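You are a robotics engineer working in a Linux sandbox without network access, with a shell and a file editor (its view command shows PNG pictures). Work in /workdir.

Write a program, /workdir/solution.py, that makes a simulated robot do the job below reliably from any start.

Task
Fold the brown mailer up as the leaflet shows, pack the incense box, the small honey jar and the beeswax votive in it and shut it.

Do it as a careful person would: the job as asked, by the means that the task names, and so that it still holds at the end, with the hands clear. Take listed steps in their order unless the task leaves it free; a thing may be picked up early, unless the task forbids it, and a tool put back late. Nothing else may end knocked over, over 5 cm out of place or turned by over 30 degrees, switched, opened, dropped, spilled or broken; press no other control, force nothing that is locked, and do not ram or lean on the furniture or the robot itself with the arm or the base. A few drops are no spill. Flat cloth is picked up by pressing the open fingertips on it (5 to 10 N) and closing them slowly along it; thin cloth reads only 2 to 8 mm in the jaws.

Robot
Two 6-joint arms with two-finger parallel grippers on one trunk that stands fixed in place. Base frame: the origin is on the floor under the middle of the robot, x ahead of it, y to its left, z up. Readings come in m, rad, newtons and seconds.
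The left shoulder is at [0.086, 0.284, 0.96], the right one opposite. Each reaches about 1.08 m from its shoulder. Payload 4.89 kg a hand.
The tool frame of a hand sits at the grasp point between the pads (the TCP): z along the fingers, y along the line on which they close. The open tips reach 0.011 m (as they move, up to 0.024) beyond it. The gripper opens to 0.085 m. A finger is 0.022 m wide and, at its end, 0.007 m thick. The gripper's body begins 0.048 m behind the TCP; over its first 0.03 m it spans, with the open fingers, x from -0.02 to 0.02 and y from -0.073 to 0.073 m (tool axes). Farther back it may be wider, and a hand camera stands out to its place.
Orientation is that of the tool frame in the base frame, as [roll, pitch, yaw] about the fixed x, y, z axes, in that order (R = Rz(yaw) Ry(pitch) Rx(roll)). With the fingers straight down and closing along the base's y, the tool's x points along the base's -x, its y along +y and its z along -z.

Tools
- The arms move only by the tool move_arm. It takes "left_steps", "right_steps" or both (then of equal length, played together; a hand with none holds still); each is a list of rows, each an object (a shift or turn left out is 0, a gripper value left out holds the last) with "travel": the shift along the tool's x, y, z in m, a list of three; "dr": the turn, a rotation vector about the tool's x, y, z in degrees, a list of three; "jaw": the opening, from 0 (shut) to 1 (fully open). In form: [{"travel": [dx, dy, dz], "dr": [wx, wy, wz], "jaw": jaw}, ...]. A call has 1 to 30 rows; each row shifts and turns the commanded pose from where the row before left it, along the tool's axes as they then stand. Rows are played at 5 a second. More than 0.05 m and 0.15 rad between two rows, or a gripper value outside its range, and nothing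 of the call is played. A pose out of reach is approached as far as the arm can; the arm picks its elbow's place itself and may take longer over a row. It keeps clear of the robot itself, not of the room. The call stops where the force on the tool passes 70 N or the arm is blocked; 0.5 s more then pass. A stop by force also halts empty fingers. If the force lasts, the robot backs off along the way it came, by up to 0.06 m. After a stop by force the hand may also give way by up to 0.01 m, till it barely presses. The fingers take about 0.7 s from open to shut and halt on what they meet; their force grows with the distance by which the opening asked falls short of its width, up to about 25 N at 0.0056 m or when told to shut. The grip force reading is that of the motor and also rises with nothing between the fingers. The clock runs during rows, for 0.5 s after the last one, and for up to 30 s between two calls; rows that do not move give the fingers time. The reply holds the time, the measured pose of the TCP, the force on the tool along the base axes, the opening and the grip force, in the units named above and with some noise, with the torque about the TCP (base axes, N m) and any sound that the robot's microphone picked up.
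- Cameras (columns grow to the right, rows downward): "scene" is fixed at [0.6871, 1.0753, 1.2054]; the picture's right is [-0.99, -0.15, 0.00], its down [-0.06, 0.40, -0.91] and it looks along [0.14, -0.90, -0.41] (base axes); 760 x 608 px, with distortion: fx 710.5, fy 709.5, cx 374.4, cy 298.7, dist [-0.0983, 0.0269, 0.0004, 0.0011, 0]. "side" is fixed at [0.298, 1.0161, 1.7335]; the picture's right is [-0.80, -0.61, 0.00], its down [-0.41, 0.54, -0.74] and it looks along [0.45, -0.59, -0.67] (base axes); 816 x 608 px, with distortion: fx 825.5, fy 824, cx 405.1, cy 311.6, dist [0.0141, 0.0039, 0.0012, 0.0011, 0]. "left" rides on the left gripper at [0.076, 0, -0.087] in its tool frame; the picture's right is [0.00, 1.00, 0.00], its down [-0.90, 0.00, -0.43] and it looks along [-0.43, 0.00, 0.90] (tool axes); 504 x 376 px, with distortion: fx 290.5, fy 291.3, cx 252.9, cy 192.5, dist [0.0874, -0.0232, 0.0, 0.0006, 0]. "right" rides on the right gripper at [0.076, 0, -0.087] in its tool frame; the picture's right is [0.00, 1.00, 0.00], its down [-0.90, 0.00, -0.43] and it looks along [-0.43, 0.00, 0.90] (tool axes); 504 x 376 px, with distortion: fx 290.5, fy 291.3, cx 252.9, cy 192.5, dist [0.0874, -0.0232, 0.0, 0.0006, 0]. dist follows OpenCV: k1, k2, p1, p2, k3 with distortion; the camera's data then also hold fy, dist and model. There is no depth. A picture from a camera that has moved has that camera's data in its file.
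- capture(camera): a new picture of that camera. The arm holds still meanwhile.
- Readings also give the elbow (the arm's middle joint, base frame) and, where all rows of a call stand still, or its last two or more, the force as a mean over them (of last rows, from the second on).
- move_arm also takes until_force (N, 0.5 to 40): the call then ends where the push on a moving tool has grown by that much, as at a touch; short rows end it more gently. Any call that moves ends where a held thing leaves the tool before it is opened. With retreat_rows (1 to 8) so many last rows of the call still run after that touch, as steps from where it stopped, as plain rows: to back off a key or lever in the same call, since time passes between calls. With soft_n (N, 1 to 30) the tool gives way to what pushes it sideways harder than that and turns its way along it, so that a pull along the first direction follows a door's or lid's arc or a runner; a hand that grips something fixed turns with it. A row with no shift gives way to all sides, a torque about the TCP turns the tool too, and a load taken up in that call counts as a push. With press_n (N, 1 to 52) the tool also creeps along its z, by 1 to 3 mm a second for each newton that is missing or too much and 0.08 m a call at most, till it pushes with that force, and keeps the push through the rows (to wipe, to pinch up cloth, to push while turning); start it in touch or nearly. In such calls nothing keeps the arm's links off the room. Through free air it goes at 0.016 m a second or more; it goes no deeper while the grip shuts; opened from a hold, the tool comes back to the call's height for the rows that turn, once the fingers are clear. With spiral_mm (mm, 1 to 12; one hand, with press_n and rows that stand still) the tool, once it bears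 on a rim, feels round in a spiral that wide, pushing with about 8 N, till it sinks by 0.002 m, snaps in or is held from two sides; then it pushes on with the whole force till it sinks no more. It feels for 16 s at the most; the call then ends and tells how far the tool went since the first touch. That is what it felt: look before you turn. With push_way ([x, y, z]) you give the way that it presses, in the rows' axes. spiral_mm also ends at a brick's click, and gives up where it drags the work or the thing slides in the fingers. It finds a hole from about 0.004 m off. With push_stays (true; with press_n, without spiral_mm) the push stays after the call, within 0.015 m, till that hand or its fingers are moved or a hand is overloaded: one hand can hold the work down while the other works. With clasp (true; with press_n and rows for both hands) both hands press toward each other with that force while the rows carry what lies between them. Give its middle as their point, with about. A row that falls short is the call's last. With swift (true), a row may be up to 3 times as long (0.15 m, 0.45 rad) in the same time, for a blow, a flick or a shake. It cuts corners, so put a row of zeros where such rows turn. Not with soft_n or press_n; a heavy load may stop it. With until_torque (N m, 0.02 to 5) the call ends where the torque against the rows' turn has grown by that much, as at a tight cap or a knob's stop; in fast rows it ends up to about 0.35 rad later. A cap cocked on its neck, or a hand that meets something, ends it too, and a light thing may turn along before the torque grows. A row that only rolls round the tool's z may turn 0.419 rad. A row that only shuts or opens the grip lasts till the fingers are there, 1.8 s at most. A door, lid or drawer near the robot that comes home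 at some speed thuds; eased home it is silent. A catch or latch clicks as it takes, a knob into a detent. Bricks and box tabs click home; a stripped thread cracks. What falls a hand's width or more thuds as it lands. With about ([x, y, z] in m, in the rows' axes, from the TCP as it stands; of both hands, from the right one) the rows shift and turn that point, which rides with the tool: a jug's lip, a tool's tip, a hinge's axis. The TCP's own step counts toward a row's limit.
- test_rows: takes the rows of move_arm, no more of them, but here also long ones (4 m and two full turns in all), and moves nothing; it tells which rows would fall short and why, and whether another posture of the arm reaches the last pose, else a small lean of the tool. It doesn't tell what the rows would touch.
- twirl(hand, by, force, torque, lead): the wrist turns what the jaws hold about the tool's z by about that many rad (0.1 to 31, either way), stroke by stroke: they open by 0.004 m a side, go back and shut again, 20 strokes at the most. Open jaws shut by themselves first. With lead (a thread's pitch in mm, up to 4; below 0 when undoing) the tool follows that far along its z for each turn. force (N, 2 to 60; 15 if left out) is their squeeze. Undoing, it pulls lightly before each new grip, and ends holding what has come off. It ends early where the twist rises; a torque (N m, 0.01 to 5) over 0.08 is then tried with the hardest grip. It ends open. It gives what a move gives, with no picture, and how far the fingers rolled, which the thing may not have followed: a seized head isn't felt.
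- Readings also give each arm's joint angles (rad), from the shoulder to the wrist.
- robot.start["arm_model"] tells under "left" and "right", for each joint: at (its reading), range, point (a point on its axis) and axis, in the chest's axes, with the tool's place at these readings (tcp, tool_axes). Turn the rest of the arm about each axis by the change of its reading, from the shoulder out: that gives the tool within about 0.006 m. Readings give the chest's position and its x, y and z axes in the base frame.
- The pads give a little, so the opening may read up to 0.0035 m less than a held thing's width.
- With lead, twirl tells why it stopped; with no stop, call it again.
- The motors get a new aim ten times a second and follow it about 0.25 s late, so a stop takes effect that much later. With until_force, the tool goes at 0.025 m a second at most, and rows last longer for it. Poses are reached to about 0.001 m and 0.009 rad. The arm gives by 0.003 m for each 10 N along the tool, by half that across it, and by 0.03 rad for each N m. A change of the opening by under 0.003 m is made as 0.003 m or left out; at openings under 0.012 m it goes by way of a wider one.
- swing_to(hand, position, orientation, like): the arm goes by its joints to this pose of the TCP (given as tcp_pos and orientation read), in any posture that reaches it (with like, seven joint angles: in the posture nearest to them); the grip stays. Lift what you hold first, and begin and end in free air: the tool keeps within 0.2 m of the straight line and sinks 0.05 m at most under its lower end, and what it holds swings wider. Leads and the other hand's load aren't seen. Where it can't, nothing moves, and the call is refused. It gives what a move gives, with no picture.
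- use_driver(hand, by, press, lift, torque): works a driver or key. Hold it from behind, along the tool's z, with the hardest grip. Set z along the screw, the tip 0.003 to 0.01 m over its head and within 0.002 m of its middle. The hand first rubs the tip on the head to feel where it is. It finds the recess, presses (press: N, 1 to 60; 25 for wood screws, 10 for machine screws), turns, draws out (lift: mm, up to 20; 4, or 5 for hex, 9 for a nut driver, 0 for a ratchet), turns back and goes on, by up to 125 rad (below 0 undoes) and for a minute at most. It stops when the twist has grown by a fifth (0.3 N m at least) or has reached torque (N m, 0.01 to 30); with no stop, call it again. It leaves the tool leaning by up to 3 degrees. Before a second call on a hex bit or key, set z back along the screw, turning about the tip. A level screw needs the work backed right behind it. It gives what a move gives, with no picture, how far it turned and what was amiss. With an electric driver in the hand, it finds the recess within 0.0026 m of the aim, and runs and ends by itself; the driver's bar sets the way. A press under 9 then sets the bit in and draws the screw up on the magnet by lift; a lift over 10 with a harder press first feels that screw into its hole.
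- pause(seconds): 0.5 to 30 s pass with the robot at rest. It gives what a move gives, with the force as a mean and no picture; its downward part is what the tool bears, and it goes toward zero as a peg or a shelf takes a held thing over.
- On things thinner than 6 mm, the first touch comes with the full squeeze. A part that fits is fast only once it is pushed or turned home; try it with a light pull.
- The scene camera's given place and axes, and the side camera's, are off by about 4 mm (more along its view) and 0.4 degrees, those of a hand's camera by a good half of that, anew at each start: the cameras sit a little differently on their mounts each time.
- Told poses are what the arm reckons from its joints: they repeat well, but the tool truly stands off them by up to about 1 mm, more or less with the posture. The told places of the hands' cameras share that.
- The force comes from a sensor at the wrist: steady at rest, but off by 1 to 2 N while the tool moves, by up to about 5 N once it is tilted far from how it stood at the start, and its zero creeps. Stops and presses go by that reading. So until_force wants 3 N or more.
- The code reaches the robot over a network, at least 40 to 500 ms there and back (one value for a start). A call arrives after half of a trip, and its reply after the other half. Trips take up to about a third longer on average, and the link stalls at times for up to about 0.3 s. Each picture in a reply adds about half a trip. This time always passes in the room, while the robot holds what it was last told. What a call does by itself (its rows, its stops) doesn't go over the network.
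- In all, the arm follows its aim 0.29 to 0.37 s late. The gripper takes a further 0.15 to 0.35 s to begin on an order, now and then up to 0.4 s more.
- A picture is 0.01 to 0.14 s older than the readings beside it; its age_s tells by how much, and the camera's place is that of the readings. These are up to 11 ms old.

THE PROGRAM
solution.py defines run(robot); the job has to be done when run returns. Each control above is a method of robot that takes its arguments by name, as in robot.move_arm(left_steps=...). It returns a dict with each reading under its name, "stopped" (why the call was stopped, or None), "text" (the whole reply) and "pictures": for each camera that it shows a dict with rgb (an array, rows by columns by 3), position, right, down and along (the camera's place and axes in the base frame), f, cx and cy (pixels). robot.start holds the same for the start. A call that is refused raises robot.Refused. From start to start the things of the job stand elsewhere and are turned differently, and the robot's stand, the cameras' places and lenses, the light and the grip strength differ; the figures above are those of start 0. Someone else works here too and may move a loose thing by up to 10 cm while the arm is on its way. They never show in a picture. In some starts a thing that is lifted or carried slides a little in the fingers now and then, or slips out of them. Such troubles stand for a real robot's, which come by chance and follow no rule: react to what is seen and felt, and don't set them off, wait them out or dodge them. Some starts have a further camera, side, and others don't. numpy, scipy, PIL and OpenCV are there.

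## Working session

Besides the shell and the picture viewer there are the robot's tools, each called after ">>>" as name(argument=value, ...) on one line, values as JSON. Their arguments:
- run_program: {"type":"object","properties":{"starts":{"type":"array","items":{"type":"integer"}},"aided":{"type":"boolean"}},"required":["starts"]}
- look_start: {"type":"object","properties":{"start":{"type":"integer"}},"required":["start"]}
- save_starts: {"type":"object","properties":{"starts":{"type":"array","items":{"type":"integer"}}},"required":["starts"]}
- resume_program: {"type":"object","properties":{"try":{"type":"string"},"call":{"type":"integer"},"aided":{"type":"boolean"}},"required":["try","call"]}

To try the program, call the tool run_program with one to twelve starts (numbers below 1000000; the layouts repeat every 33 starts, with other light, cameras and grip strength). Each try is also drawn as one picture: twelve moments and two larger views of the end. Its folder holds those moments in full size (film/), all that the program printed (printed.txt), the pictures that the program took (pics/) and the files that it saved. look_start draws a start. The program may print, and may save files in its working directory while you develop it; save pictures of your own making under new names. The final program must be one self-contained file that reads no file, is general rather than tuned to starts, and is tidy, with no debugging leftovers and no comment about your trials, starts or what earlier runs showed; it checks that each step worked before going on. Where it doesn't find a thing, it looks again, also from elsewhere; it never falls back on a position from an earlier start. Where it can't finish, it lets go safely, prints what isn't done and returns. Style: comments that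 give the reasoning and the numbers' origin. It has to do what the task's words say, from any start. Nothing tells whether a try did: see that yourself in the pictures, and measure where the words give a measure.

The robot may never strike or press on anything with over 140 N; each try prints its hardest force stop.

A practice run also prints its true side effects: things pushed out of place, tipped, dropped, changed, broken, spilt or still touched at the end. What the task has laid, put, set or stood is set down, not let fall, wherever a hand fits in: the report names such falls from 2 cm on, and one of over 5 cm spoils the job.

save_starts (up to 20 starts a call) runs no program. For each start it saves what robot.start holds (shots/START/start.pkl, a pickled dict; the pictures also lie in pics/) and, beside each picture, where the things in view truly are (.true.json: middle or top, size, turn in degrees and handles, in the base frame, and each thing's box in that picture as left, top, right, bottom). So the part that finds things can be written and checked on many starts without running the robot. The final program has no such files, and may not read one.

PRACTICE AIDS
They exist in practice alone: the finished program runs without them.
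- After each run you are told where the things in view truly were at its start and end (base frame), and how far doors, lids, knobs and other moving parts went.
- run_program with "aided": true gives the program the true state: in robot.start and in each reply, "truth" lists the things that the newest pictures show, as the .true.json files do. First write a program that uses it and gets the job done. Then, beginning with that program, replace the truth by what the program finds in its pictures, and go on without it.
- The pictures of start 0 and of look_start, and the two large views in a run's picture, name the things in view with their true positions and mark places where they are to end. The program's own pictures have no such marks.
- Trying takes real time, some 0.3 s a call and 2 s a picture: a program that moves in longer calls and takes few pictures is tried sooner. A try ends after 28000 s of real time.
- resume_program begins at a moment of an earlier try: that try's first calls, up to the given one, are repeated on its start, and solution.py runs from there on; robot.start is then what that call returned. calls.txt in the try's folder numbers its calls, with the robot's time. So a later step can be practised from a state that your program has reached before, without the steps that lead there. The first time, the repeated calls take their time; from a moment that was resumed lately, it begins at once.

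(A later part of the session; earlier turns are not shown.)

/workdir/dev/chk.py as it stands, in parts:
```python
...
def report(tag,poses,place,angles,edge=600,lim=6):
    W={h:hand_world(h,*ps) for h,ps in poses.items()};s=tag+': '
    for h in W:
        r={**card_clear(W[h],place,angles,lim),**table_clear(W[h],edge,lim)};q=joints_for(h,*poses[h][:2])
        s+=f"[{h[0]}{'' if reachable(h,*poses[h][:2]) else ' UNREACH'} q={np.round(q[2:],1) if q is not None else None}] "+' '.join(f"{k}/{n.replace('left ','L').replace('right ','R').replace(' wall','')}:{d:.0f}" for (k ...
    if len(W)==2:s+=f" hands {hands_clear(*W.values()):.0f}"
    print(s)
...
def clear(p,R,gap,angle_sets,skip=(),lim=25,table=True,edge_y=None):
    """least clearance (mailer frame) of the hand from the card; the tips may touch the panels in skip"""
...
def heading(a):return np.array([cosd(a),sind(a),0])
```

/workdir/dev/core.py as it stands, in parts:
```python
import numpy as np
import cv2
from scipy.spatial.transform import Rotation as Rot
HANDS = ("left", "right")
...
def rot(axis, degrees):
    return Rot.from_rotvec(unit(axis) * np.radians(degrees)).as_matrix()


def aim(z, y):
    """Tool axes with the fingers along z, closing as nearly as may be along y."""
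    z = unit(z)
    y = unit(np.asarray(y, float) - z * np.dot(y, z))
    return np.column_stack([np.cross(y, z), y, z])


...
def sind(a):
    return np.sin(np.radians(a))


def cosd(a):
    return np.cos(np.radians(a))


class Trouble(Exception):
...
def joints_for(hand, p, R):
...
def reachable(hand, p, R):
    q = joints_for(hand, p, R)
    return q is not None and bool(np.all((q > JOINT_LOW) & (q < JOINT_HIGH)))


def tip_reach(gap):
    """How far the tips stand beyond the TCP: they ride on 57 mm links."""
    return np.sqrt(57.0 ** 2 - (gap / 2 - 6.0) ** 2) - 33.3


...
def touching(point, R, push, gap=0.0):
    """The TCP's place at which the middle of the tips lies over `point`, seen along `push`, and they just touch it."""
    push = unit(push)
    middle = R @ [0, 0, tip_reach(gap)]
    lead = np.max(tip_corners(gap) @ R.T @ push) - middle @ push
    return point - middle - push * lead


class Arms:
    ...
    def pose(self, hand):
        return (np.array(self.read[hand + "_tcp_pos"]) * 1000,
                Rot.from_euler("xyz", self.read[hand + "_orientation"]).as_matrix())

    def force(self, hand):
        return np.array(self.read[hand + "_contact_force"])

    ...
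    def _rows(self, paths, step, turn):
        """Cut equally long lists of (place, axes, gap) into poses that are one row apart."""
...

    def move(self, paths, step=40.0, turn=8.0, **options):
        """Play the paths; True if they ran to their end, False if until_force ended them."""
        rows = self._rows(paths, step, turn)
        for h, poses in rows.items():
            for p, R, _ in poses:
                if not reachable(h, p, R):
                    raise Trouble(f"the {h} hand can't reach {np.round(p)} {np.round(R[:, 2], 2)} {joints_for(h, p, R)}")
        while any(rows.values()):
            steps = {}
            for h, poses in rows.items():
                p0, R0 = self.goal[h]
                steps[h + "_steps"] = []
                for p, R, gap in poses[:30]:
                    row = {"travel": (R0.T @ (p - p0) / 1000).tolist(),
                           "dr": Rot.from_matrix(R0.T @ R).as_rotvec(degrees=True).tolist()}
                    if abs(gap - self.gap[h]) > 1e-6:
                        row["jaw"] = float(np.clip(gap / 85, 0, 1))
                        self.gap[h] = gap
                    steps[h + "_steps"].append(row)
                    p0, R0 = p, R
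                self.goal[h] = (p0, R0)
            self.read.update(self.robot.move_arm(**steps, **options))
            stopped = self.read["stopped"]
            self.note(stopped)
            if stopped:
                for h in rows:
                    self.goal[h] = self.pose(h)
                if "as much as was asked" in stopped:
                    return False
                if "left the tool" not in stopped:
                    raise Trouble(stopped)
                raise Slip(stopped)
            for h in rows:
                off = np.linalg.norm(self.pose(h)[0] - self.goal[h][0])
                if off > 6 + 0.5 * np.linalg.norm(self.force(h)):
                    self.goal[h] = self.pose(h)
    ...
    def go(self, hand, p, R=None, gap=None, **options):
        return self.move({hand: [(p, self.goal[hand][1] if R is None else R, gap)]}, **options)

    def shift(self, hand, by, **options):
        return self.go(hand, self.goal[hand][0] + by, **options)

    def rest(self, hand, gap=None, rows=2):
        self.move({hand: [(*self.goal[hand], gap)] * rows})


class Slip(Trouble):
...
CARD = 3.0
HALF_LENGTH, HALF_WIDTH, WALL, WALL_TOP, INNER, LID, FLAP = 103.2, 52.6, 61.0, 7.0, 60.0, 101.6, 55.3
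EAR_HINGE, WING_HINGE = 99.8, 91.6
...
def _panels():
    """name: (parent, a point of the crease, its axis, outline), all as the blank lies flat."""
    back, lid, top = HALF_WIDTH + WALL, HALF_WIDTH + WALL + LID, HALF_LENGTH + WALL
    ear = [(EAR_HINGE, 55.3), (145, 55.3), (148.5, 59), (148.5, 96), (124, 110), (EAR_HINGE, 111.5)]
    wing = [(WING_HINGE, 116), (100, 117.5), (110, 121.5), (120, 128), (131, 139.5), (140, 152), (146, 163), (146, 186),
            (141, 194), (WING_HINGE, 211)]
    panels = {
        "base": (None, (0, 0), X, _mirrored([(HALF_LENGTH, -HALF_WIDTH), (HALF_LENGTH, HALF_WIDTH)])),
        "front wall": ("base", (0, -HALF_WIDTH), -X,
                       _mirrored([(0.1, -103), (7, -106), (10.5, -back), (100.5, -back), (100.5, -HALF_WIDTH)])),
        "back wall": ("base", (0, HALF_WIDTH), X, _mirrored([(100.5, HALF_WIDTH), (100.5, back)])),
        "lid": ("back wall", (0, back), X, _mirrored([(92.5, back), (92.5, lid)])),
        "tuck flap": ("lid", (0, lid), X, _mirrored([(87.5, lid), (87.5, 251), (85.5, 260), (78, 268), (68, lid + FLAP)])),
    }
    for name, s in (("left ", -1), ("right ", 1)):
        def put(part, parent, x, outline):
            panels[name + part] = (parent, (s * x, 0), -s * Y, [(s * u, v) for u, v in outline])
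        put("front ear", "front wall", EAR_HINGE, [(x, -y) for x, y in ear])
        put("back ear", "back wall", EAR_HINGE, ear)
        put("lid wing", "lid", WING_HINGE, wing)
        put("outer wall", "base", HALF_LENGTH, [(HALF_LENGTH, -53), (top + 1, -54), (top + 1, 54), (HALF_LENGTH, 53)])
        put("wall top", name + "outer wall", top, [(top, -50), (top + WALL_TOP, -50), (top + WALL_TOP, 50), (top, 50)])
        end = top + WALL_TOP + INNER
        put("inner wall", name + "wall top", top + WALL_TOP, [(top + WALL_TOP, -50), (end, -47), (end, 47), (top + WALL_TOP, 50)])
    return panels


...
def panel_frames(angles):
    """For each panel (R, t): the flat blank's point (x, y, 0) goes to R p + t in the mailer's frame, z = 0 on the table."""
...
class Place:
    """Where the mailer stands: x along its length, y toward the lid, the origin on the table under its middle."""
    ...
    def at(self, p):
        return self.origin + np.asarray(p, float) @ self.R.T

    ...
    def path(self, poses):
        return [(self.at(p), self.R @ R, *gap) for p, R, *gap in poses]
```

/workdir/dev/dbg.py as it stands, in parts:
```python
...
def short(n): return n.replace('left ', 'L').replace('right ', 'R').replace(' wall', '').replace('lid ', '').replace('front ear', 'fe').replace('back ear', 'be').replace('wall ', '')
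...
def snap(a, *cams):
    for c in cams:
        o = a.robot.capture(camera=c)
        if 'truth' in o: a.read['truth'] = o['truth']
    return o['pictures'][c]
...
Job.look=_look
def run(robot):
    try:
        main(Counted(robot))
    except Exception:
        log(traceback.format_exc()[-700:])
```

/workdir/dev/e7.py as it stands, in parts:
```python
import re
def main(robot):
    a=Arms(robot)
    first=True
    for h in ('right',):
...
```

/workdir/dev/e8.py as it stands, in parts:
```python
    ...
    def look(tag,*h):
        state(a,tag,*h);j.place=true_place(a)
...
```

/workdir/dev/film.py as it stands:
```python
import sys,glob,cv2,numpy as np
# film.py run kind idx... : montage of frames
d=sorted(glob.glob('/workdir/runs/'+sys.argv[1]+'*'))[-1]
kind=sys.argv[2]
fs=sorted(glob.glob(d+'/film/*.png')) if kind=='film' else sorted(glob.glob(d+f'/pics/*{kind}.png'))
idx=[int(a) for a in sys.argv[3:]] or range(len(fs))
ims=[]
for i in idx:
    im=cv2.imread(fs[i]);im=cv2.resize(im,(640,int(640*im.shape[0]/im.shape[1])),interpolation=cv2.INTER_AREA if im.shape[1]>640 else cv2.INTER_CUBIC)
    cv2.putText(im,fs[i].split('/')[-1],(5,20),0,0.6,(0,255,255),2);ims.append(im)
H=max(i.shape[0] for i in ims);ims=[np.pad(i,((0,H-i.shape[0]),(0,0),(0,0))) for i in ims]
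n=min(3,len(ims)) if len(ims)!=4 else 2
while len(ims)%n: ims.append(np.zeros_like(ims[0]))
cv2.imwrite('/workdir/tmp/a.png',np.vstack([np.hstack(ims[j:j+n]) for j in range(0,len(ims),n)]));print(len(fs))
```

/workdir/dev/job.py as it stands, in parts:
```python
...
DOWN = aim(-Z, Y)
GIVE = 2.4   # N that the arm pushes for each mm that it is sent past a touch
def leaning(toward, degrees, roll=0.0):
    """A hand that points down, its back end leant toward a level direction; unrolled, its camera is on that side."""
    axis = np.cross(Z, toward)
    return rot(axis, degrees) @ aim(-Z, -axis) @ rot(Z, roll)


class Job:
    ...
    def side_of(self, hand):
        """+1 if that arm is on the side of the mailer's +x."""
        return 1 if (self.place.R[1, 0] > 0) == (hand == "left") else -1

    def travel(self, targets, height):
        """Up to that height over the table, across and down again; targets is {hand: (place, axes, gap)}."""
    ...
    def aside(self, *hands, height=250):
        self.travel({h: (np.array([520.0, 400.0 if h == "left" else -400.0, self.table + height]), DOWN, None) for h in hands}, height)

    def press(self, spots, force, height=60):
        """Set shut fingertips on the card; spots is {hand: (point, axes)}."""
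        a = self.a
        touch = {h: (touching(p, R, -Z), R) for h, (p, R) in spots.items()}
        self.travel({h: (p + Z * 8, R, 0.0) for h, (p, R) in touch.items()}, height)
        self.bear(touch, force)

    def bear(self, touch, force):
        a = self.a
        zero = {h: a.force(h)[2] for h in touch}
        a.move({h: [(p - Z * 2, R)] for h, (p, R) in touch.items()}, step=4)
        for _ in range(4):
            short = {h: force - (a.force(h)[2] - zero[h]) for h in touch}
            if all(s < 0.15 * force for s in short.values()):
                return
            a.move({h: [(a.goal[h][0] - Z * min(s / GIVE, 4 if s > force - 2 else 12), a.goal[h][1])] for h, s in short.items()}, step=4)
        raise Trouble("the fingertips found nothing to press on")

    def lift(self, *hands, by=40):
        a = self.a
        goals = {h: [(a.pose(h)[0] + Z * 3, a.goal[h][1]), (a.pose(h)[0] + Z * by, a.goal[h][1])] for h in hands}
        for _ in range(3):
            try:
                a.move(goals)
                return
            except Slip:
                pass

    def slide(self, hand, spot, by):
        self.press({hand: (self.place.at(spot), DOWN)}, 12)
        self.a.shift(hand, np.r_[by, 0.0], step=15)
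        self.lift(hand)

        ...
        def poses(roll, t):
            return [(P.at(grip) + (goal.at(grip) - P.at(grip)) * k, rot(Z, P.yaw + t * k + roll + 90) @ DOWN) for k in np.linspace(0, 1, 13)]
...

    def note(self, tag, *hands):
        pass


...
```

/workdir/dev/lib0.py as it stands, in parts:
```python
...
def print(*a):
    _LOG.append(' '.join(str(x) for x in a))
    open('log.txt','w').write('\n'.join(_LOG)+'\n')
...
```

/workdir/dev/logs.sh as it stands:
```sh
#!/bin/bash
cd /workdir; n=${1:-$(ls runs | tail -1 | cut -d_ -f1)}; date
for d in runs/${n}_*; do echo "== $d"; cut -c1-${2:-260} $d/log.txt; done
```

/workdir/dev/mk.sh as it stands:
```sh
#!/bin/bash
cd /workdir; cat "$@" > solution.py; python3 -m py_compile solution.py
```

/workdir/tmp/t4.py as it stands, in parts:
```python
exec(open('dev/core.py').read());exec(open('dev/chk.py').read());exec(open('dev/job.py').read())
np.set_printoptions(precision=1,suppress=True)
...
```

```bash
cd /workdir; dev/logs.sh
```

```text
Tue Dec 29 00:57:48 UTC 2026
== runs/018_start16
start #0 t=40.0 box [798, 99, 742] 88 
bent #8 t=61.5 box [798, 100, 742] 88 back=125 lid=9 tuck flap=3 | l F[-0.5  1.3  0.2] e[ 0.1 -0.7 -0.5] g0.0 | r F[-10.7  -1.8  33.7] e[ 0.4 -0.2 15.8] g0.0
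lifted #9 t=65.0 box [798, 100, 742] 88 back=64 tuck flap=2 | l F[0.5 2.8 0.1] e[-0.1 -0.6 -1.6] g0.0 | r F[-10.6  -1.4  33.3] e[ 0.4 -0.2 15.8] g0.0
bent #11 t=71.7 box [800, 100, 741] 88 back=145 Lbe=-19 | l F[-4.1  2.7 12.7] e[ 0.8 -0.4  6.5] g0.0 | r F[-7.4 -1.3 32.2] e[ 0.9 -0.4 15.9] g0.0
back #13 t=76.4 box [800, 99, 742] 88 back=78 Lbe=-6
gripped #16 t=90.1 box [803, 95, 742] 88 back=86 Lbe=-6 Rbe=-6 tuck flap=2 | l F[ 1.1  0.8 -0.3] e[-0.4 -1.  -0.8] g2.7
turned #17 t=95.9 box [627, 101, 742] -90 back=85 Lbe=-6 lid=2 Rbe=-6 tuck flap=2 | l F[0.9 0.9 0. ] e[-0.2 -0.8 -0.6] g2.7
B #19 t=99.4 box [627, 102, 741] -90 back=78 Lbe=-6 Rbe=-6
bent #25 t=117.5 box [634, 103, 741] -92 back=78 front=144 Lfe=-17 Rbe=-5 Rfe=-17 | l F[-5.2  0.3 10.5] e[-1.4 -0.6  4.4] g0.0 | r F[-4.4  1.6 30.4] e[ 1.4  0.1 13.2] g0.0
front #27 t=122.3 box [634, 102, 741] -92 back=78 front=79 Lfe=-4 Rbe=-5 Rfe=-4
```

```bash
cd /workdir; cat > tmp/t5.py <<'E'
exec(open('dev/core.py').read());exec(open('dev/chk.py').read());exec(open('dev/job.py').read())
import itertools,time,sys
def ear_pose(front,e,az,lean,roll,r=38,z=13):
    s=-1 if front else 1
    along=np.array([cosd(e),-s*sind(e),0]);out=np.array([sind(e),s*cosd(e),0])
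    R=leaning(heading(az),lean,roll)
    pt=np.array([EAR_HINGE,s*(HALF_WIDTH+2),0])+along*r+out*1.5
    return touching(pt+Z*z,R,-out),R
front=int(sys.argv[1])
name='right front ear' if front else 'right back ear';other='right back ear' if front else 'right front ear'
E=np.array([-15,20,55,90,120,148]);res=[];s=-1 if front else 1
for az0,az1,lean,roll in itertools.product((45,70,95),(0,-20,-40,-60),(28,38),(0,45,90,135,-45,-90,-135,180)):
    row=[];ok=True;qs=[]
    for e in E:
        p,R=ear_pose(front,e,s*(az0+(az1-az0)*(e+15)/163),lean,roll)
        for y0 in(-100,100):
            P=Place(634,y0,-90);ok&=reachable('right',P.at(p),P.R@R)
        if not ok:break
        qs.append(joints_for('right',P.at(p),P.R@R))
        w=90 if e<90 else 76
        c=clear(p,R,0,[{'back wall':78 if front else w,'lid':2,'front wall':w if front else 78,name:e,other:75 if front else -5}],skip=(name,'base','right outer wall'),lim=15)
        row.append((round(c[0]),c[1].replace('right ','').replace(' wall','')))
    if ok:res.append((min(row)[0],(az0,az1,lean,roll),row,np.round(np.array(qs)[[0,-1]][:,[2,5]],1).tolist()))
for r in sorted(res)[::-1][:7]:print(r)
E
(python3 tmp/t5.py 0 > tmp/o0 & python3 tmp/t5.py 1 > tmp/o1; wait); cat tmp/o0; echo; cat tmp/o1
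```

```text
(8, (45, -60, 38, 45), [(9, 'back ear'), (10, 'back ear'), (8, 'lid wing'), (10, 'back ear'), (15, 'back ear'), (15, '')], [[1.0, -1.5], [1.8, 0.7]])
(7, (70, -40, 38, 45), [(10, 'back ear'), (12, 'back ear'), (7, 'lid wing'), (13, 'back ear'), (15, ''), (12, 'front ear')], [[0.7, -1.9], [1.8, 0.4]])
(7, (45, -20, 38, 45), [(9, 'back ear'), (10, 'back ear'), (7, 'lid wing'), (10, 'lid wing'), (15, ''), (15, 'back ear')], [[1.0, -1.5], [1.8, -0.0]])
(7, (45, -60, 38, 0), [(8, 'back ear'), (10, 'back ear'), (9, 'lid wing'), (13, 'back ear'), (7, 'front'), (8, 'front ear')], [[1.0, -2.3], [1.8, -0.1]])
(6, (70, -60, 38, 45), [(10, 'back ear'), (11, 'back ear'), (6, 'lid wing'), (11, 'back ear'), (15, ''), (15, '')], [[0.7, -1.9], [1.8, 0.7]])
(6, (45, -40, 38, 45), [(9, 'back ear'), (10, 'back ear'), (6, 'lid wing'), (12, 'back ear'), (15, ''), (12, 'front ear')], [[1.0, -1.5], [1.8, 0.4]])
(5, (45, -40, 38, 0), [(8, 'back ear'), (11, 'back ear'), (5, 'lid wing'), (13, 'back ear'), (13, 'front ear'), (12, 'front')], [[1.0, -2.3], [1.8, -0.4]])

(11, (95, 0, 38, 135), [(14, 'front ear'), (15, ''), (15, 'front ear'), (11, 'front ear'), (11, 'back ear'), (12, 'front')], [[2.1, 2.9], [1.8, 1.1]])
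(11, (95, 0, 38, -45), [(14, 'front ear'), (15, ''), (14, 'front ear'), (11, 'front ear'), (11, 'back ear'), (12, 'front ear')], [[2.1, -0.2], [1.8, -2.0]])
(9, (70, 0, 38, 135), [(10, 'front ear'), (13, 'front ear'), (15, 'front ear'), (13, 'front ear'), (9, 'back ear'), (12, 'front')], [[2.2, 2.5], [1.8, 1.1]])
(9, (70, 0, 38, 90), [(12, 'front ear'), (13, 'front ear'), (12, 'front ear'), (9, 'front ear'), (12, 'front ear'), (13, 'front ear')], [[2.2, 1.7], [1.8, 0.3]])
(9, (70, 0, 38, -45), [(10, 'front ear'), (13, 'front ear'), (14, 'front ear'), (12, 'front ear'), (9, 'back ear'), (12, 'front ear')], [[2.2, -0.7], [1.8, -2.0]])
(9, (45, 0, 38, 90), [(9, 'front ear'), (12, 'front ear'), (12, 'front ear'), (10, 'front ear'), (13, 'front ear'), (13, 'front ear')], [[2.2, 1.2], [1.8, 0.3]])
(8, (95, 0, 38, 90), [(13, 'front ear'), (13, 'front ear'), (11, 'front ear'), (8, 'front ear'), (12, 'front ear'), (13, 'front ear')], [[2.1, 2.2], [1.8, 0.3]])
```

```bash
cd /workdir; python3 - <<'E'
s=open('dev/job.py').read()
a=s.index('    def bear');b=s.index('    def lift')
s=s[:a]+'''    def bear(self, touch, force):
        a = self.a
        zero = {h: a.force(h) for h in touch}
        a.move({h: [(p - Z * 2, R)] for h, (p, R) in touch.items()}, step=4)
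        for _ in range(5):
            felt = {h: a.force(h) - zero[h] for h in touch}
            if all(f[2] > 0.85 * force and np.hypot(*f[:2]) < 1.5 + 0.08 * force for f in felt.values()):
                return
            steps = {h: np.r_[f[:2] * 0.25, -min((force - f[2]) / GIVE, 4 if f[2] < 2 else 14)] for h, f in felt.items()}
            a.move({h: [(a.goal[h][0] + d, a.goal[h][1])] for h, d in steps.items()}, step=5)
        if any(f[2] < 0.5 * force for f in felt.values()):
            raise Trouble("the fingertips found nothing to press on")

'''+s[b:]
s=s.replace('''    def note(self, tag, *hands):''','''    def hold_base(self, hand, x=40, force=20):
        s, P = self.side_of(hand), self.place
        R = P.R @ mirror(s, [(X, rot(Y, 12) @ rot(X, 8) @ aim(-Z, -X))])[0][1]
        self.press({hand: (P.at([s * x, 0, CARD]), R)}, force, height=130)

    def play(self, hand, poses, **options):
        return self.a.move({hand: self.place.path(mirror(self.side_of(hand), poses))}, **options)

    def approach(self, hand, pose, height):
        self.travel({hand: self.place.path(mirror(self.side_of(hand), [pose]))[0]}, height)

    def fold_ears(self, hand):
        for end, away in ((1, np.array([45.0, 15, 15])), (-1, np.array([0.0, -25, 15]))):
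            there = [ear_pose(end, e) for e in np.linspace(-22, 150, 13)]
            back = [ear_pose(end, e) for e in (130, 110, 90, 70)]
            p, R, _ = there[0]
            self.approach(hand, (p + away, R, 0.0), 110)
            self.play(hand, there, step=25)
            self.a.rest(hand, rows=3)
            self.note("ear", *HANDS)
            self.play(hand, back + [(back[-1][0] + [60, -5 * end, 25], back[-1][1], 0.0)])
            self.note("ear let go", hand)

    def raise_side(self, hand):
        there = [side_pose(f, 0) for f in np.linspace(-4, 90, 10)] + [side_pose(90, f) for f in np.linspace(15, 105, 7)]
        back = [side_pose(*f) for f in ((90, 80), (88, 55), (65, 50), (38, 45))]
        p, R, _ = there[0]
        self.approach(hand, (p - Y * 25, R, 0.0), 100)
        self.play(hand, there[:10], step=25)
        self.note("side up", *HANDS)
        self.play(hand, there[10:], step=25)
        self.a.rest(hand, rows=3)
        self.note("side over", *HANDS)
        self.play(hand, back + [(back[-1][0] + [25, -25, 10], back[-1][1], 0.0)])

    def roll_side(self, hand):
        there = [roll_pose(f, 55, 80) for f in (30, 50, 70, 90)]
        self.approach(hand, there[0], 150)
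        self.play(hand, there, step=20)
        self.note("upright", *HANDS)
        for fs in ((80, 90, 100, 110), (120, 130, 140, 150), (160, 170, 180)):
            self.play(hand, [roll_pose(90, f, f) for f in fs], step=20)
            self.note(f"rolled {fs[-1]}", *HANDS)
        self.a.rest(hand, 0.0, rows=4)
        self.note("pinched", *HANDS)
        self.a.rest(hand, 40.0, rows=3)
        self.note("open", *HANDS)

    def note(self, tag, *hands):''')
s+='''

def mirror(s, poses):
    """Poses for the mailer's +x side, taken to the side s."""
    flip = np.array([s, 1.0, 1.0])
    return [(p * flip, R * flip[:, None] * [1, s, 1], *gap) for p, R, *gap in poses]


def heading(degrees):
    return np.array([cosd(degrees), sind(degrees), 0.0])


def ear_pose(end, fold):
    """Shut fingers low on the back (end = 1) or front (end = -1) ear."""
    k = (fold + 15) / 163
    R = leaning(heading(45 - 90 * k), 38, 45) if end > 0 else leaning(heading(70 * k - 70), 38, 90)
    along, out = heading(-end * fold), heading(end * (90 - fold))
    return touching(np.array([EAR_HINGE, end * (HALF_WIDTH + 2), 14]) + along * 38 + out * CARD / 2, R, -out), R, 0.0


def on_inner_wall(outer, top, distance):
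    """A point on the inner wall's outside, that far from its crease, and the normal there."""
    R, t = panel_frames({"right outer wall": outer, "right wall top": top / 2, "right inner wall": top / 2})["right inner wall"]
    return R @ [HALF_LENGTH + WALL + WALL_TOP + distance, 0, -CARD / 2] + t, -R[:, 2]


FINGERS = np.array([[sx * x, sy * y, tip_reach(0) - back] for back in range(0, 38, 2) for sx in (-1, 1) for sy in (-1, 1)
                    for x, y in ((11, 7), (7.5, 13 if back > 7 else 7))])


def side_pose(outer, top):
    """Shut fingers that come from the front, under the inner wall's edge at first and then on its face."""
    fold = outer + top
    point, out = on_inner_wall(outer, top, 42)
    R = leaning(heading(np.interp(fold, [15, 90], [-90, -55])), np.interp(fold, [15, 90, 195], [48, 55, 25]))
    points = (FINGERS - Z * tip_reach(0)) @ R.T + Y * np.interp(fold, [15, 90], [-46, -30])
    lead = np.max(points[points[:, 1] > -49] @ -out)
    return point + Y * np.interp(fold, [15, 90], [-46, -30]) + out * lead - R[:, 2] * tip_reach(0), R, 0.0


def roll_pose(outer, top, astride):
    """Open fingers, one on the inner wall, set as they must be to have the other on the outer wall at top = astride."""
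    across = np.array([HALF_LENGTH + CARD / 2 + 1, 0, WALL + CARD / 2 - 42]) - on_inner_wall(90, astride, 42)[0]
    gap = np.linalg.norm(across)
    R = aim(np.cross(-across, Y), -across) @ rot(Y, -12)
    return on_inner_wall(outer, top, 42)[0] + across / 2 - R[:, 2] * tip_reach(gap), R, gap
'''
open('dev/job.py','w').write(s)
E
cat > tmp/t4.py <<'E'
exec(open('dev/core.py').read());exec(open('dev/chk.py').read());exec(open('dev/job.py').read())
np.set_printoptions(precision=1,suppress=True)
import sys
P=Place(622,100,-90)
Rb=rot(Y, 12) @ rot(X, 8) @ aim(-Z, -X);print(Rb, roll_pose(90,180,180))
B={'back wall':80,'lid':2,'front wall':80,**{f'{a} {b} ear':80 for a in('left','right') for b in('front','back')}}
for s,h,o in((1,'right','left'),(-1,'left','right')):
    hold=P.path(mirror(-s,[(touching(np.array([40,0,3.]),Rb,-Z),Rb,0)]))[0]
    def rep(tag,ps,ou,tp):
        A={**B,f'{h} outer wall':ou,f'{h} wall top':tp/2,f'{h} inner wall':tp/2,f'{o} outer wall':47,f'{o} wall top':25,f'{o} inner wall':25}
        report(tag,{h:P.path(mirror(s,[ps]))[0],o:hold},P,A,598,lim=7)
    for ou,tp in((-4,0),(20,0),(50,0),(90,0),(90,60),(90,105),(38,45))[::1 if s>0 else 3]:rep(f'L{ou},{tp}',side_pose(ou,tp),ou,tp)
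    for ou,tp,al in((30,55,80),(90,55,80),(90,90,90),(90,130,130),(90,180,180))[::1 if s>0 else 2]:rep(f'R{ou},{tp}',roll_pose(ou,tp,al),ou,tp)
E
python3 tmp/t4.py | sed 's/f+\/base:[-0-9]* f-\/base:[-0-9]* f+\/table:[0-9] f-\/table:[0-9]//'
```

```text
[[-0.  -1.  -0.2]
 [-1.   0.   0.1]
 [-0.1  0.2 -1. ]] (array([100.2,  -4.9,  43.7]), array([[ 0. , -1. ,  0. ],
       [-1. ,  0. ,  0.2],
       [-0.2,  0. , -1. ]]), np.float64(11.000000000000043))
L-4,0: [r q=[2.2 3.9 1.9 0.3]] f+/Rinner:1 f-/Rinner:0 [l q=[2.  2.7 1.4 0.2]]   hands 175
L20,0: [r q=[2.2 3.8 1.9 0.3]] f+/Rinner:0 f-/Rinner:2 [l q=[2.  2.7 1.4 0.2]]   hands 170
L50,0: [r q=[2.3 3.9 1.6 0.1]] f+/Rinner:0 f-/Rinner:6 [l q=[2.  2.7 1.4 0.2]]   hands 170
L90,0: [r q=[ 2.2  3.8  1.4 -0.1]] f+/Rinner:-0 f-/Rinner:6 [l q=[2.  2.7 1.4 0.2]]   hands 101
L90,60: [r q=[ 2.   3.2  1.5 -0.1]] f+/Rinner:1 f-/Rinner:3 [l q=[2.  2.7 1.4 0.2]]   hands 52
L90,105: [r q=[ 1.9  2.9  1.5 -0.1]] f+/Rinner:3 f-/Rinner:1 [l q=[2.  2.7 1.4 0.2]]   hands 42
L38,45: [r q=[ 2.3  3.9  1.3 -0.2]] f+/Rinner:-0 [l q=[2.  2.7 1.4 0.2]]   hands 158
R30,55: [r q=[2.1 3.1 0.7 0.3]] f+/Rinner:-6 [l q=[2.  2.7 1.4 0.2]]   hands 155
R90,55: [r q=[1.9 3.2 0.8 0.5]] f+/Rinner:-2 f-/Rfront ear:4 f-/Rback ear:7 [l q=[2.  2.7 1.4 0.2]]   hands 56
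R90,90: [r q=[1.9 3.2 0.9 0.5]] f+/Rinner:-1 f-/Rfront ear:-4 f-/Rback ear:-2 f-/Router:-0 [l q=[2.  2.7 1.4 0.2]]   hands 51
R90,130: [r q=[1.8 2.9 1.3 0.5]] f+/Rinner:-1 f-/Rfront ear:-4 f-/Rback ear:-3 f-/Router:0 [l q=[2.  2.7 1.4 0.2]]   hands 51
R90,180: [r q=[1.7 2.6 1.7 0.5]] f+/Rwall top:2 f+/Rinner:-0 f-/Rfront ear:-4 f-/Rback ear:-3 f-/Router:1 f-/Rwall top:3 knuckle/Rfront ear:-2 knuckle/Router:-2 knuckle/Rwall top:2 knuckle/Rinner:-1 [l q=[2.  2.7 1.4 0.2]]   hands 29
L-4,0: [l q=[ 2.4  4.3  1.5 -0.1]] f+/Linner:0 f-/Linner:1 [r q=[1.6 2.6 1.5 0.5]]   hands 175
L90,0: [l q=[ 2.5  3.8  1.  -0.5]] f+/Linner:6 f-/Linner:0 [r q=[1.6 2.6 1.5 0.5]]   hands 101
L38,45: [l q=[ 2.5  3.9  0.9 -0.6]] f-/Linner:0 [r q=[1.6 2.6 1.5 0.5]]   hands 158
R30,55: [l q=[ 2.1  2.6  0.7 -0.3]] f-/Linner:-6 [r q=[1.6 2.6 1.5 0.5]]   hands 155
R90,90: [l q=[2.1 2.9 0.8 0. ]] f+/Lfront ear:-4 f+/Lback ear:-2 f+/Louter:-0 f-/Linner:-1 [r q=[1.6 2.6 1.5 0.5]]   hands 51
R90,180: [l q=[2.  2.8 1.6 0.2]] f+/Lfront ear:-4 f+/Lback ear:-3 f+/Louter:1 f+/Lwall top:3 f-/Lwall top:2 f-/Linner:-0 knuckle/Lfront ear:-2 knuckle/Louter:-2 knuckle/Lwall top:2 knuckle/Linner:-1 [r q=[1.6 2.6 1.5 0.5]]   hands 29
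```

```bash
cd /workdir; python3 - <<'E'
s=open('dev/job.py').read()
a=s.index('def roll_pose')
s=s[:a]+s[a:].replace('42','37')
open('dev/job.py','w').write(s)
E
cat > dev/e9.py <<'E'
def main(robot):
    j=Job(robot);a=j.a
    j.look('start')
    j.aside('right','left',height=180)
    j.hold_base('left');j.look('held','left')
    a.shift('left',X*(620-j.place.origin[0])*1.1,step=10);j.look('dragged','left')
    j.fold_ears('right');j.look('ears')
    j.lift('left');j.aside('left',height=180)
    j.hold_base('right');j.look('held','right')
    j.fold_ears('left');j.look('ears');snap(a,'scene')
    j.raise_side('left');j.look('raised');snap(a,'scene')
    j.roll_side('left');j.look('rolled');snap(a,'scene')
E
dev/mk.sh dev/core.py dev/job.py dev/dbg.py dev/e9.py; tail -2 runs/018*/calls.txt
```

```text
52 122.3 s move_arm
53 122.5 s capture
```

>>> resume_program(try="018_start16", call=52, aided=true)

```text
start 16: the program ran to its end; ended at 218 s after 39 calls; force stops 0; side effects: gift is still touched; gift left inner is still touched; picture: runs/019_start16/film.png
truly, at the start (base frame, m): brown mailer middle [0.842, 0.251, 0.741], turned 88.0 degrees; incense box middle [0.714, -0.174, 0.753], turned -66.0 degrees; brown mailer inside top [0.838, 0.251, 0.743], turned 88.0 degrees; small honey jar middle [0.924, 0.436, 0.759], turned -161.0 degrees; beeswax votive middle [0.735, 0.456, 0.756], turned -122.0 degrees; brown mailer right lid wing middle [0.682, 0.371, 0.741], turned to 0.0 degrees (shut 90.0, open 0.0); brown mailer left lid wing middle [0.674, 0.143, 0.741], turned to 0.0 degrees (shut 90.0, open 0.0); brown mailer right back ear middle [0.766, 0.377, 0.741], turned to 0.0 degrees (shut 90.0, open 0.0); brown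 mailer left back ear middle [0.756, 0.131, 0.741], turned to 0.0 degrees (shut 90.0, open 0.0); brown mailer tuck flap middle [0.6, 0.26, 0.741], turned to -0.0 degrees (shut 90.0, open 0.0); brown mailer right inner wall middle [0.85, 0.452, 0.741], turned to 0.0 degrees (shut 90.0, open 0.0); brown mailer right wall top middle [0.849, 0.419, 0.741], turned to 0.0 degrees (shut 90.0, open 0.0); brown mailer lid middle [0.678, 0.257, 0.741], turned to -0.0 degrees (shut 90.0, open 0.0); brown mailer left inner wall middle [0.835, 0.05, 0.741], turned to 0.0 degrees (shut 90.0, open 0.0); brown mailer right outer wall middle [0.848, 0.385, 0.741], turned to -0.0 degrees (shut 90.0, open 0.0); brown mailer left wall top middle [0.836, 0.083, 0.741], turned to 0.0 degrees (shut 90.0, open 0.0)
truly, at the end (base frame, m): brown mailer middle [0.621, 0.101, 0.741], turned -93.0 degrees; brown mailer inside top [0.625, 0.101, 0.743], turned -93.0 degrees; small honey jar middle [0.924, 0.436, 0.759], turned -161.0 degrees; beeswax votive middle [0.735, 0.456, 0.756], turned -122.0 degrees; brown mailer left wall top middle [0.627, 0.203, 0.805], turned to 52.0 degrees (shut 90.0, open 0.0); brown mailer left inner wall middle [0.626, 0.184, 0.782], turned to 95.7 degrees (shut 90.0, open 0.0); brown mailer left outer wall middle [0.627, 0.205, 0.772], turned to 88.6 degrees (shut 90.0, open 0.0); brown mailer left front ear middle [0.589, 0.203, 0.776], turned to 89.0 degrees (shut 90.0, open 0.0); brown mailer left back ear middle [0.665, 0.199, 0.776], turned to 89.0 degrees (shut 90.0, open 0.0); brown mailer right back ear middle [0.654, -0.003, 0.776], turned to 84.6 degrees (shut 90.0, open 0.0); brown mailer right front ear middle [0.577, -0.002, 0.775], turned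 to 77.4 degrees (shut 90.0, open 0.0); brown mailer front wall middle [0.561, 0.105, 0.771], turned to 74.8 degrees (shut 90.0, open 0.0); brown mailer back wall middle [0.682, 0.098, 0.771], turned to 74.2 degrees (shut 90.0, open 0.0); brown mailer right outer wall middle [0.614, -0.033, 0.742], turned to 0.0 degrees (shut 90.0, open 0.0); brown mailer left lid wing middle [0.71, 0.21, 0.85], turned to 0.0 degrees (shut 90.0, open 0.0); brown mailer lid middle [0.704, 0.096, 0.849], turned to 0.7 degrees (shut 90.0, open 0.0)
truly, parts that move: brown mailer right lid wing turns from 90 (shut) to 0 (open) degrees: 0 at the start, 0 to 0 on the way, 0 at the end; brown mailer left lid wing turns from 90 (shut) to 0 (open) degrees: 0 at the start, 0 to 0 on the way, 0 at the end; brown mailer right back ear turns from 90 (shut) to 0 (open) degrees: 0 at the start, -5.9 to 152.7 on the way, 84.6 at the end; brown mailer left back ear turns from 90 (shut) to 0 (open) degrees: 0 at the start, -18.6 to 148 on the way, 89 at the end; brown mailer tuck flap turns from 90 (shut) to 0 (open) degrees: -0 at the start, -0 to 3.1 on the way, 1.4 at the end; brown mailer right inner wall turns from 90 (shut) to 0 (open) degrees: 0 at the start, 0 to 0 on the way, 0 at the end; brown mailer right wall top turns from 90 (shut) to 0 (open) degrees: 0 at the start, 0 to 0.6 on the way, 0.6 at the end; brown mailer lid turns from 90 (shut) to 0 (open) degrees: -0 at the start, -0 to 9.2 on the way, 0.7 at the end
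```

```bash
cd /workdir; dev/logs.sh; python3 dev/film.py 019 scene -3 -2 -1
```

```text
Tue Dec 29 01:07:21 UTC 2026
== runs/019_start16
start #0 t=122.3 box [634, 102, 741] -92 back=78 front=79 Lfe=-4 Rbe=-5 Rfe=-4
held #5 t=132.9 box [634, 102, 741] -92 back=78 front=79 Lbe=-6 Lfe=-4 Rbe=-5 Rfe=-4 | l F[-2.   2.1 20.4] e[0.4 0.4 8.8] g0.0
dragged #6 t=134.1 box [623, 102, 741] -92 back=76 front=78 Lbe=-6 Lfe=-4 Rbe=-5 Rfe=-4 | l F[ 6.5  1.5 18.4] e[3.3 0.2 8.9] g0.0
ear #9 t=143.8 box [621, 101, 741] -93 back=72 front=78 Lbe=-6 Lfe=-4 Rbe=153 Rfe=-4 | l F[ 1.1  1.8 20.7] e[1.9 0.1 8.7] g0.0 | r F[-2.   0.5  4. ] e[ 0.7 -0.3 -0.3] g0.0
ear let go #10 t=146.6 box [621, 101, 741] -93 back=72 front=78 Lbe=-6 Lfe=-4 Rbe=85 Rfe=-4 | r F[-1.7 -0.2  1.5] e[ 0.2  0.1 -0.9] g0.0
ear #13 t=156.9 box [621, 101, 741] -93 back=72 front=77 Lbe=-6 Lfe=-4 Rbe=85 Rfe=144 | l F[ 0.8  1.5 20.6] e[1.9 0.1 8.7] g0.0 | r F[-1.9 -1.3  2.5] e[0.9 0.2 0.4] g0.0
ear let go #14 t=159.7 box [621, 101, 741] -93 back=72 front=76 Lbe=-6 Lfe=-4 Rbe=85 Rfe=78 | r F[-1.6  0.3  3.5] e[ 0.1  0.8 -0.3] g0.0
ears #14 t=159.7 box [621, 101, 741] -93 back=72 front=76 Lbe=-6 Lfe=-4 Rbe=85 Rfe=78
held #20 t=170.0 box [621, 101, 741] -93 back=72 front=76 Lbe=-6 Lfe=-4 Rbe=85 Rfe=78 | r F[-1.2 -0.9 20.4] e[1.9 0.7 9.2] g0.0
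ear #23 t=179.6 box [621, 102, 741] -93 back=74 front=76 Lbe=148 Lfe=-4 Rbe=85 Rfe=78 | l F[-1.1  1.6  1.3] e[-1.5  0.6 -1.3] g0.0 | r F[-0.9 -0.8 20. ] e[1.9 0.8 9.2] g0.0
ear let go #24 t=182.4 box [621, 102, 741] -93 back=74 front=76 Lbe=82 Lfe=-4 Rbe=85 Rfe=78 | l F[-0.4  0.1  1. ] e[-1.9  0.4 -1. ] g0.0
ear #27 t=191.6 box [621, 102, 741] -93 back=74 front=76 Lbe=82 Lfe=148 Rbe=85 Rfe=78 | l F[0.7 1.  1. ] e[-1.1  0.  -1.7] g0.0 | r F[-0.8 -1.  20.3] e[2.  0.8 9.2] g0.0
ear let go #28 t=195.3 box [621, 102, 741] -93 back=74 front=76 Lbe=82 Lfe=80 Rbe=85 Rfe=78 | l F[-0.2  1.   0.9] e[-1.9 -0.8 -1.8] g0.0
ears #28 t=195.3 box [621, 102, 741] -93 back=74 front=76 Lbe=82 Lfe=80 Rbe=85 Rfe=78
side up #31 t=202.5 box [621, 101, 741] -93 back=74 front=75 Lbe=87 Lfe=88 Linner=5 Louter=84 Ltop=6 Rbe=85 Rfe=77 | l F[-0.3  2.6  2.2] e[-1.5 -0.5 -1.3] g0.0 | r F[ 0.6 -0.5 19.9] e[2.3 0.8 9.2] g0.0
side over #33 t=206.0 box [621, 101, 741] -93 back=74 front=75 Lbe=107 Lfe=107 Linner=37 Louter=94 Ltop=62 Rbe=85 Rfe=77 | l F[0.4 1.6 3.7] e[-1.5  0.3 -0.5] g0.0 | r F[ 0.5 -0.4 19.9] e[2.3 0.8 9.2] g0.0
raised #34 t=208.1 box [621, 101, 741] -93 back=74 front=75 Lfe=80 Linner=17 Louter=50 Ltop=31 Rbe=85 Rfe=77
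upright #37 t=213.8 box [621, 101, 741] -93 back=74 front=75 Lbe=89 Lfe=89 Linner=20 Louter=89 Ltop=39 Rbe=85 Rfe=77 | l F[-0.6  1.5  2.1] e[-1.7  0.2 -1.2] g66.4 | r F[ 1.1  1.2 20.1] e[2.2 0.8 9.2] g0.0
rolled 110 #38 t=215.3 box [621, 101, 741] -93 back=74 front=75 Lbe=98 Lfe=98 Linner=50 Louter=91 Ltop=62 Rbe=85 Rfe=77 | l F[0.7 1.  2.9] e[-1.2  0.8 -1. ] g50.4 | r F[ 0.8  0.1 19.1] e[2.1 0.5 9.2] g0.0
   STOP: 217.9 stopped in row 4 (left hand): the held thing left the tool; the commanded pose is now the measured one
 "solution.py", line 580, in main
    j.roll_side('left');j.look('rolled');snap(a,'scene')
    ~~~~~~~~~~~^^^^^^^^
  File "solution.py", line 438, in roll_side
    self.play(hand, [roll_pose(90, f, f) for f in fs], step=20)
    ~~~~~~~~~^^^^^^^^^^^^^^^^^^^^^^^^^^^^^^^^^^^^^^^^^^^^^^^^^^
  File "solution.py", line 403, in play
    return self.a.move({hand: self.place.path(mirror(self.side_of(hand), poses))}, **options)
           ~~~~~~~~~~~^^^^^^^^^^^^^^^^^^^^^^^^^^^^^^^^^^^^^^^^^^^^^^^^^^^^^^^^^^^^^^^^^^^^^^^
  File "solution.py", line 162, in move
    raise Slip(stopped)
<run_path>.Slip: stopped in row 4 (left hand): the held thing left the tool; the commanded pose is now the measured one
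Traceback (most recent call last):
  File "/workdir/dev/film.py", line 9, in <module>
    im=cv2.imread(fs[i]);im=cv2.resize(im,(640,int(640*im.shape[0]/im.shape[1])),interpolation=cv2.INTER_AREA if im.shape[1]>640 else cv2.INTER_CUBIC)
                  ~~^^^
IndexError: list index out of range
```

View /workdir/tmp/a.png

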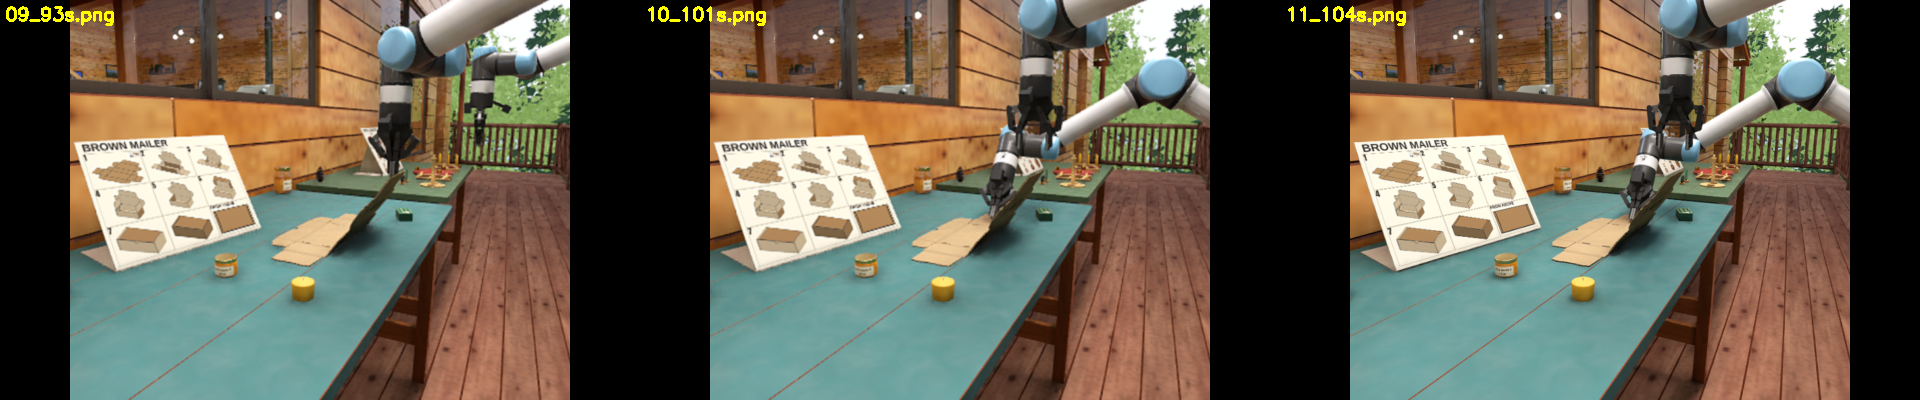

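```bash
cd /workdir; python3 - <<'E'
s=open('dev/core.py').read()
s=s.replace("import numpy as np\n","import re\n\nimport numpy as np\n",1)
s=s.replace("def move(self, paths, step=40.0, turn=8.0, **options):","def move(self, paths, step=40.0, turn=8.0, carrying=False, **options):")
s=s.replace('''                raise Slip(stopped)
''','''                if carrying:
                    raise Slip(stopped)
                # Card that slides off a finger counts as a lost load too: go on from the row that was cut short.
                row = re.search(r"row (\\d+)", stopped)
                done = max(int(row.group(1)) - 1, 0) if row else 30
                if (slips := slips + 1) > 6:
                    raise Trouble(stopped)
                rows = self._rows({h: poses[min(done, len(poses) - 1):] for h, poses in rows.items()}, step, turn)
                continue
''')
s=s.replace("        while any(rows.values()):\n            steps = {}","        slips = 0\n        while any(rows.values()):\n            steps = {}")
s=s.replace('''                for h in rows:
                    self.goal[h] = self.pose(h)
                if "as much''','''                for h in rows:
                    self.goal[h], self.gap[h] = self.pose(h), self.gap[h] if carrying else -1.0
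                if "as much''') if 0 else s
open('dev/core.py','w').write(s)
s=open('dev/job.py').read()
a=s.index('        for _ in range(3):\n            try:');b=s.index('    def slide')
s=s[:a]+'        a.move(goals)\n\n'+s[b:]
open('dev/job.py','w').write(s)
d=open('dev/dbg.py').read()
d=d.replace("def run(robot):","""def loaded(a,h,e):a.goal[h]=(a.pose(h)[0]-np.array(e),a.goal[h][1]);a.gap[h]=0.0
def run(robot):""")
open('dev/dbg.py','w').write(d)
E
cat > dev/e9.py <<'E'
def main(robot):
    j=Job(robot);a=j.a;h='left'
    j.look('start');loaded(a,'right',(2.1,0.5,9.2))
    for fs in ((120,130,140),(150,160),(170,180)):
        j.play(h,[roll_pose(90,f,f) for f in fs],step=20);j.note(f"rolled {fs[-1]}",h)
    a.rest(h,0.0,rows=4);j.note('pinched',h);snap(a,'scene')
    a.rest(h,40.0,rows=3);j.note('open',h)
    a.shift(h,Z*80);j.note('up',h)
    P=j.place
    a.go(h,P.at([-30,-60,150]),rot(Y,-15)@DOWN,85);snap(a,'left')
E
dev/mk.sh dev/core.py dev/job.py dev/dbg.py dev/e9.py; tail -3 runs/019*/calls.txt
```

```text
89 213.8 s move_arm
90 215.3 s move_arm
91 217.9 s move_arm
```

>>> resume_program(try="019_start16", call=90, aided=true)

```text
start 16: the program ran to its end; ended at 226 s after 9 calls; force stops 0; side effects: gift is still touched; picture: runs/020_start16/film.png
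truly, at the start (base frame, m): brown mailer middle [0.842, 0.251, 0.741], turned 88.0 degrees; incense box middle [0.714, -0.174, 0.753], turned -66.0 degrees; brown mailer inside top [0.838, 0.251, 0.743], turned 88.0 degrees; small honey jar middle [0.924, 0.436, 0.759], turned -161.0 degrees; beeswax votive middle [0.735, 0.456, 0.756], turned -122.0 degrees; brown mailer right lid wing middle [0.682, 0.371, 0.741], turned to 0.0 degrees (shut 90.0, open 0.0); brown mailer left lid wing middle [0.674, 0.143, 0.741], turned to 0.0 degrees (shut 90.0, open 0.0); brown mailer right back ear middle [0.766, 0.377, 0.741], turned to 0.0 degrees (shut 90.0, open 0.0); brown mailer left back ear middle [0.756, 0.131, 0.741], turned to 0.0 degrees (shut 90.0, open 0.0); brown mailer tuck flap middle [0.6, 0.26, 0.741], turned to -0.0 degrees (shut 90.0, open 0.0); brown mailer right inner wall middle [0.85, 0.452, 0.741], turned to 0.0 degrees (shut 90.0, open 0.0); brown mailer right wall top middle [0.849, 0.419, 0.741], turned to 0.0 degrees (shut 90.0, open 0.0); brown mailer lid middle [0.678, 0.257, 0.741], turned to -0.0 degrees (shut 90.0, open 0.0); brown mailer left inner wall middle [0.835, 0.05, 0.741], turned to 0.0 degrees (shut 90.0, open 0.0); brown mailer right outer wall middle [0.848, 0.385, 0.741], turned to -0.0 degrees (shut 90.0, open 0.0); brown mailer left wall top middle [0.836, 0.083, 0.741], turned to 0.0 degrees (shut 90.0, open 0.0)
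truly, at the end (base frame, m): brown mailer middle [0.621, 0.101, 0.741], turned -93.0 degrees; incense box middle [0.692, -0.188, 0.753], turned -30.0 degrees; brown mailer inside top [0.625, 0.101, 0.743], turned -93.0 degrees; small honey jar middle [0.924, 0.436, 0.759], turned -161.0 degrees; beeswax votive middle [0.735, 0.456, 0.756], turned -122.0 degrees; brown mailer right back ear middle [0.653, -0.003, 0.776], turned to 84.6 degrees (shut 90.0, open 0.0); brown mailer right front ear middle [0.577, -0.001, 0.775], turned to 77.4 degrees (shut 90.0, open 0.0); brown mailer front wall middle [0.561, 0.105, 0.771], turned to 75.7 degrees (shut 90.0, open 0.0); brown mailer back wall middle [0.681, 0.098, 0.771], turned to 75.1 degrees (shut 90.0, open 0.0); brown mailer right outer wall middle [0.613, -0.032, 0.742], turned to 0.0 degrees (shut 90.0, open 0.0); brown mailer lid middle [0.702, 0.097, 0.85], turned to 0.7 degrees (shut 90.0, open 0.0); brown mailer right wall top middle [0.611, -0.066, 0.742], turned to 0.6 degrees (shut 90.0, open 0.0); brown mailer left inner wall middle [0.628, 0.219, 0.811], turned to 64.5 degrees (shut 90.0, open 0.0); brown mailer right lid wing middle [0.695, -0.017, 0.85], turned to 0.0 degrees (shut 90.0, open 0.0); brown mailer left front ear middle [0.59, 0.207, 0.775], turned to 80.1 degrees (shut 90.0, open 0.0); brown mailer left back ear middle [0.665, 0.202, 0.775], turned to 82.0 degrees (shut 90.0, open 0.0)
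truly, parts that move: brown mailer right lid wing turns from 90 (shut) to 0 (open) degrees: 0 at the start, 0 to 0 on the way, 0 at the end; brown mailer left lid wing turns from 90 (shut) to 0 (open) degrees: 0 at the start, 0 to 0 on the way, 0 at the end; brown mailer right back ear turns from 90 (shut) to 0 (open) degrees: 0 at the start, -5.3 to 152.7 on the way, 84.6 at the end; brown mailer left back ear turns from 90 (shut) to 0 (open) degrees: 0 at the start, -5.9 to 148 on the way, 82 at the end; brown mailer tuck flap turns from 90 (shut) to 0 (open) degrees: -0 at the start, -0 to 1.4 on the way, 1.4 at the end; brown mailer right inner wall turns from 90 (shut) to 0 (open) degrees: 0 at the start, 0 to 0 on the way, 0 at the end; brown mailer right wall top turns from 90 (shut) to 0 (open) degrees: 0 at the start, 0 to 0.6 on the way, 0.6 at the end; brown mailer lid turns from 90 (shut) to 0 (open) degrees: -0 at the start, -0 to 1.2 on the way, 0.7 at the end
```

```bash
cd /workdir; dev/logs.sh; python3 dev/film.py 020 left -1
```

```text
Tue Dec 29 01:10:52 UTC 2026
== runs/020_start16
start #0 t=215.3 box [621, 101, 741] -93 back=74 front=75 Lbe=98 Lfe=98 Linner=50 Louter=91 Ltop=62 Rbe=85 Rfe=77
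rolled 140 #1 t=216.7 box [621, 101, 741] -93 back=74 front=75 Lbe=96 Lfe=96 Linner=81 Louter=91 Ltop=58 Rbe=85 Rfe=77 | l F[-0.7  0.2  3. ] e[-0.1 -0.5  0.2] g35.6
rolled 160 #2 t=217.9 box [621, 101, 741] -93 back=74 front=75 Lbe=92 Lfe=92 Linner=100 Louter=90 Ltop=54 Rbe=85 Rfe=77 | l F[-0.5 -2.9  7.7] e[-0.1 -1.1  2.7] g25.6
rolled 180 #3 t=219.2 box [621, 101, 741] -93 back=74 front=75 Lbe=89 Lfe=89 Linner=114 Louter=90 Ltop=53 Rbe=85 Rfe=77 | l F[-2.6 -6.3  9.6] e[-0.3 -3.   3.8] g16.4
pinched #4 t=220.7 box [621, 101, 741] -93 back=75 front=75 Lbe=89 Lfe=89 Linner=117 Louter=90 Ltop=53 Rbe=85 Rfe=77 | l F[-1.  -4.3 10.3] e[-0.  -2.5  3.5] g14.9
open #6 t=223.3 box [621, 101, 741] -93 back=75 front=76 Lbe=89 Lfe=89 Linner=104 Louter=89 Ltop=47 Rbe=85 Rfe=77 | l F[-1.   0.4  0.5] e[ 0.2 -2.6  3.2] g40.4
up #7 t=224.5 box [621, 101, 741] -93 back=75 front=76 Lbe=82 Lfe=80 Linner=65 Louter=50 Ltop=33 Rbe=85 Rfe=77 | l F[-0.3  1.1  0. ] e[-0.6 -0.1 -1. ] g40.4
1
```

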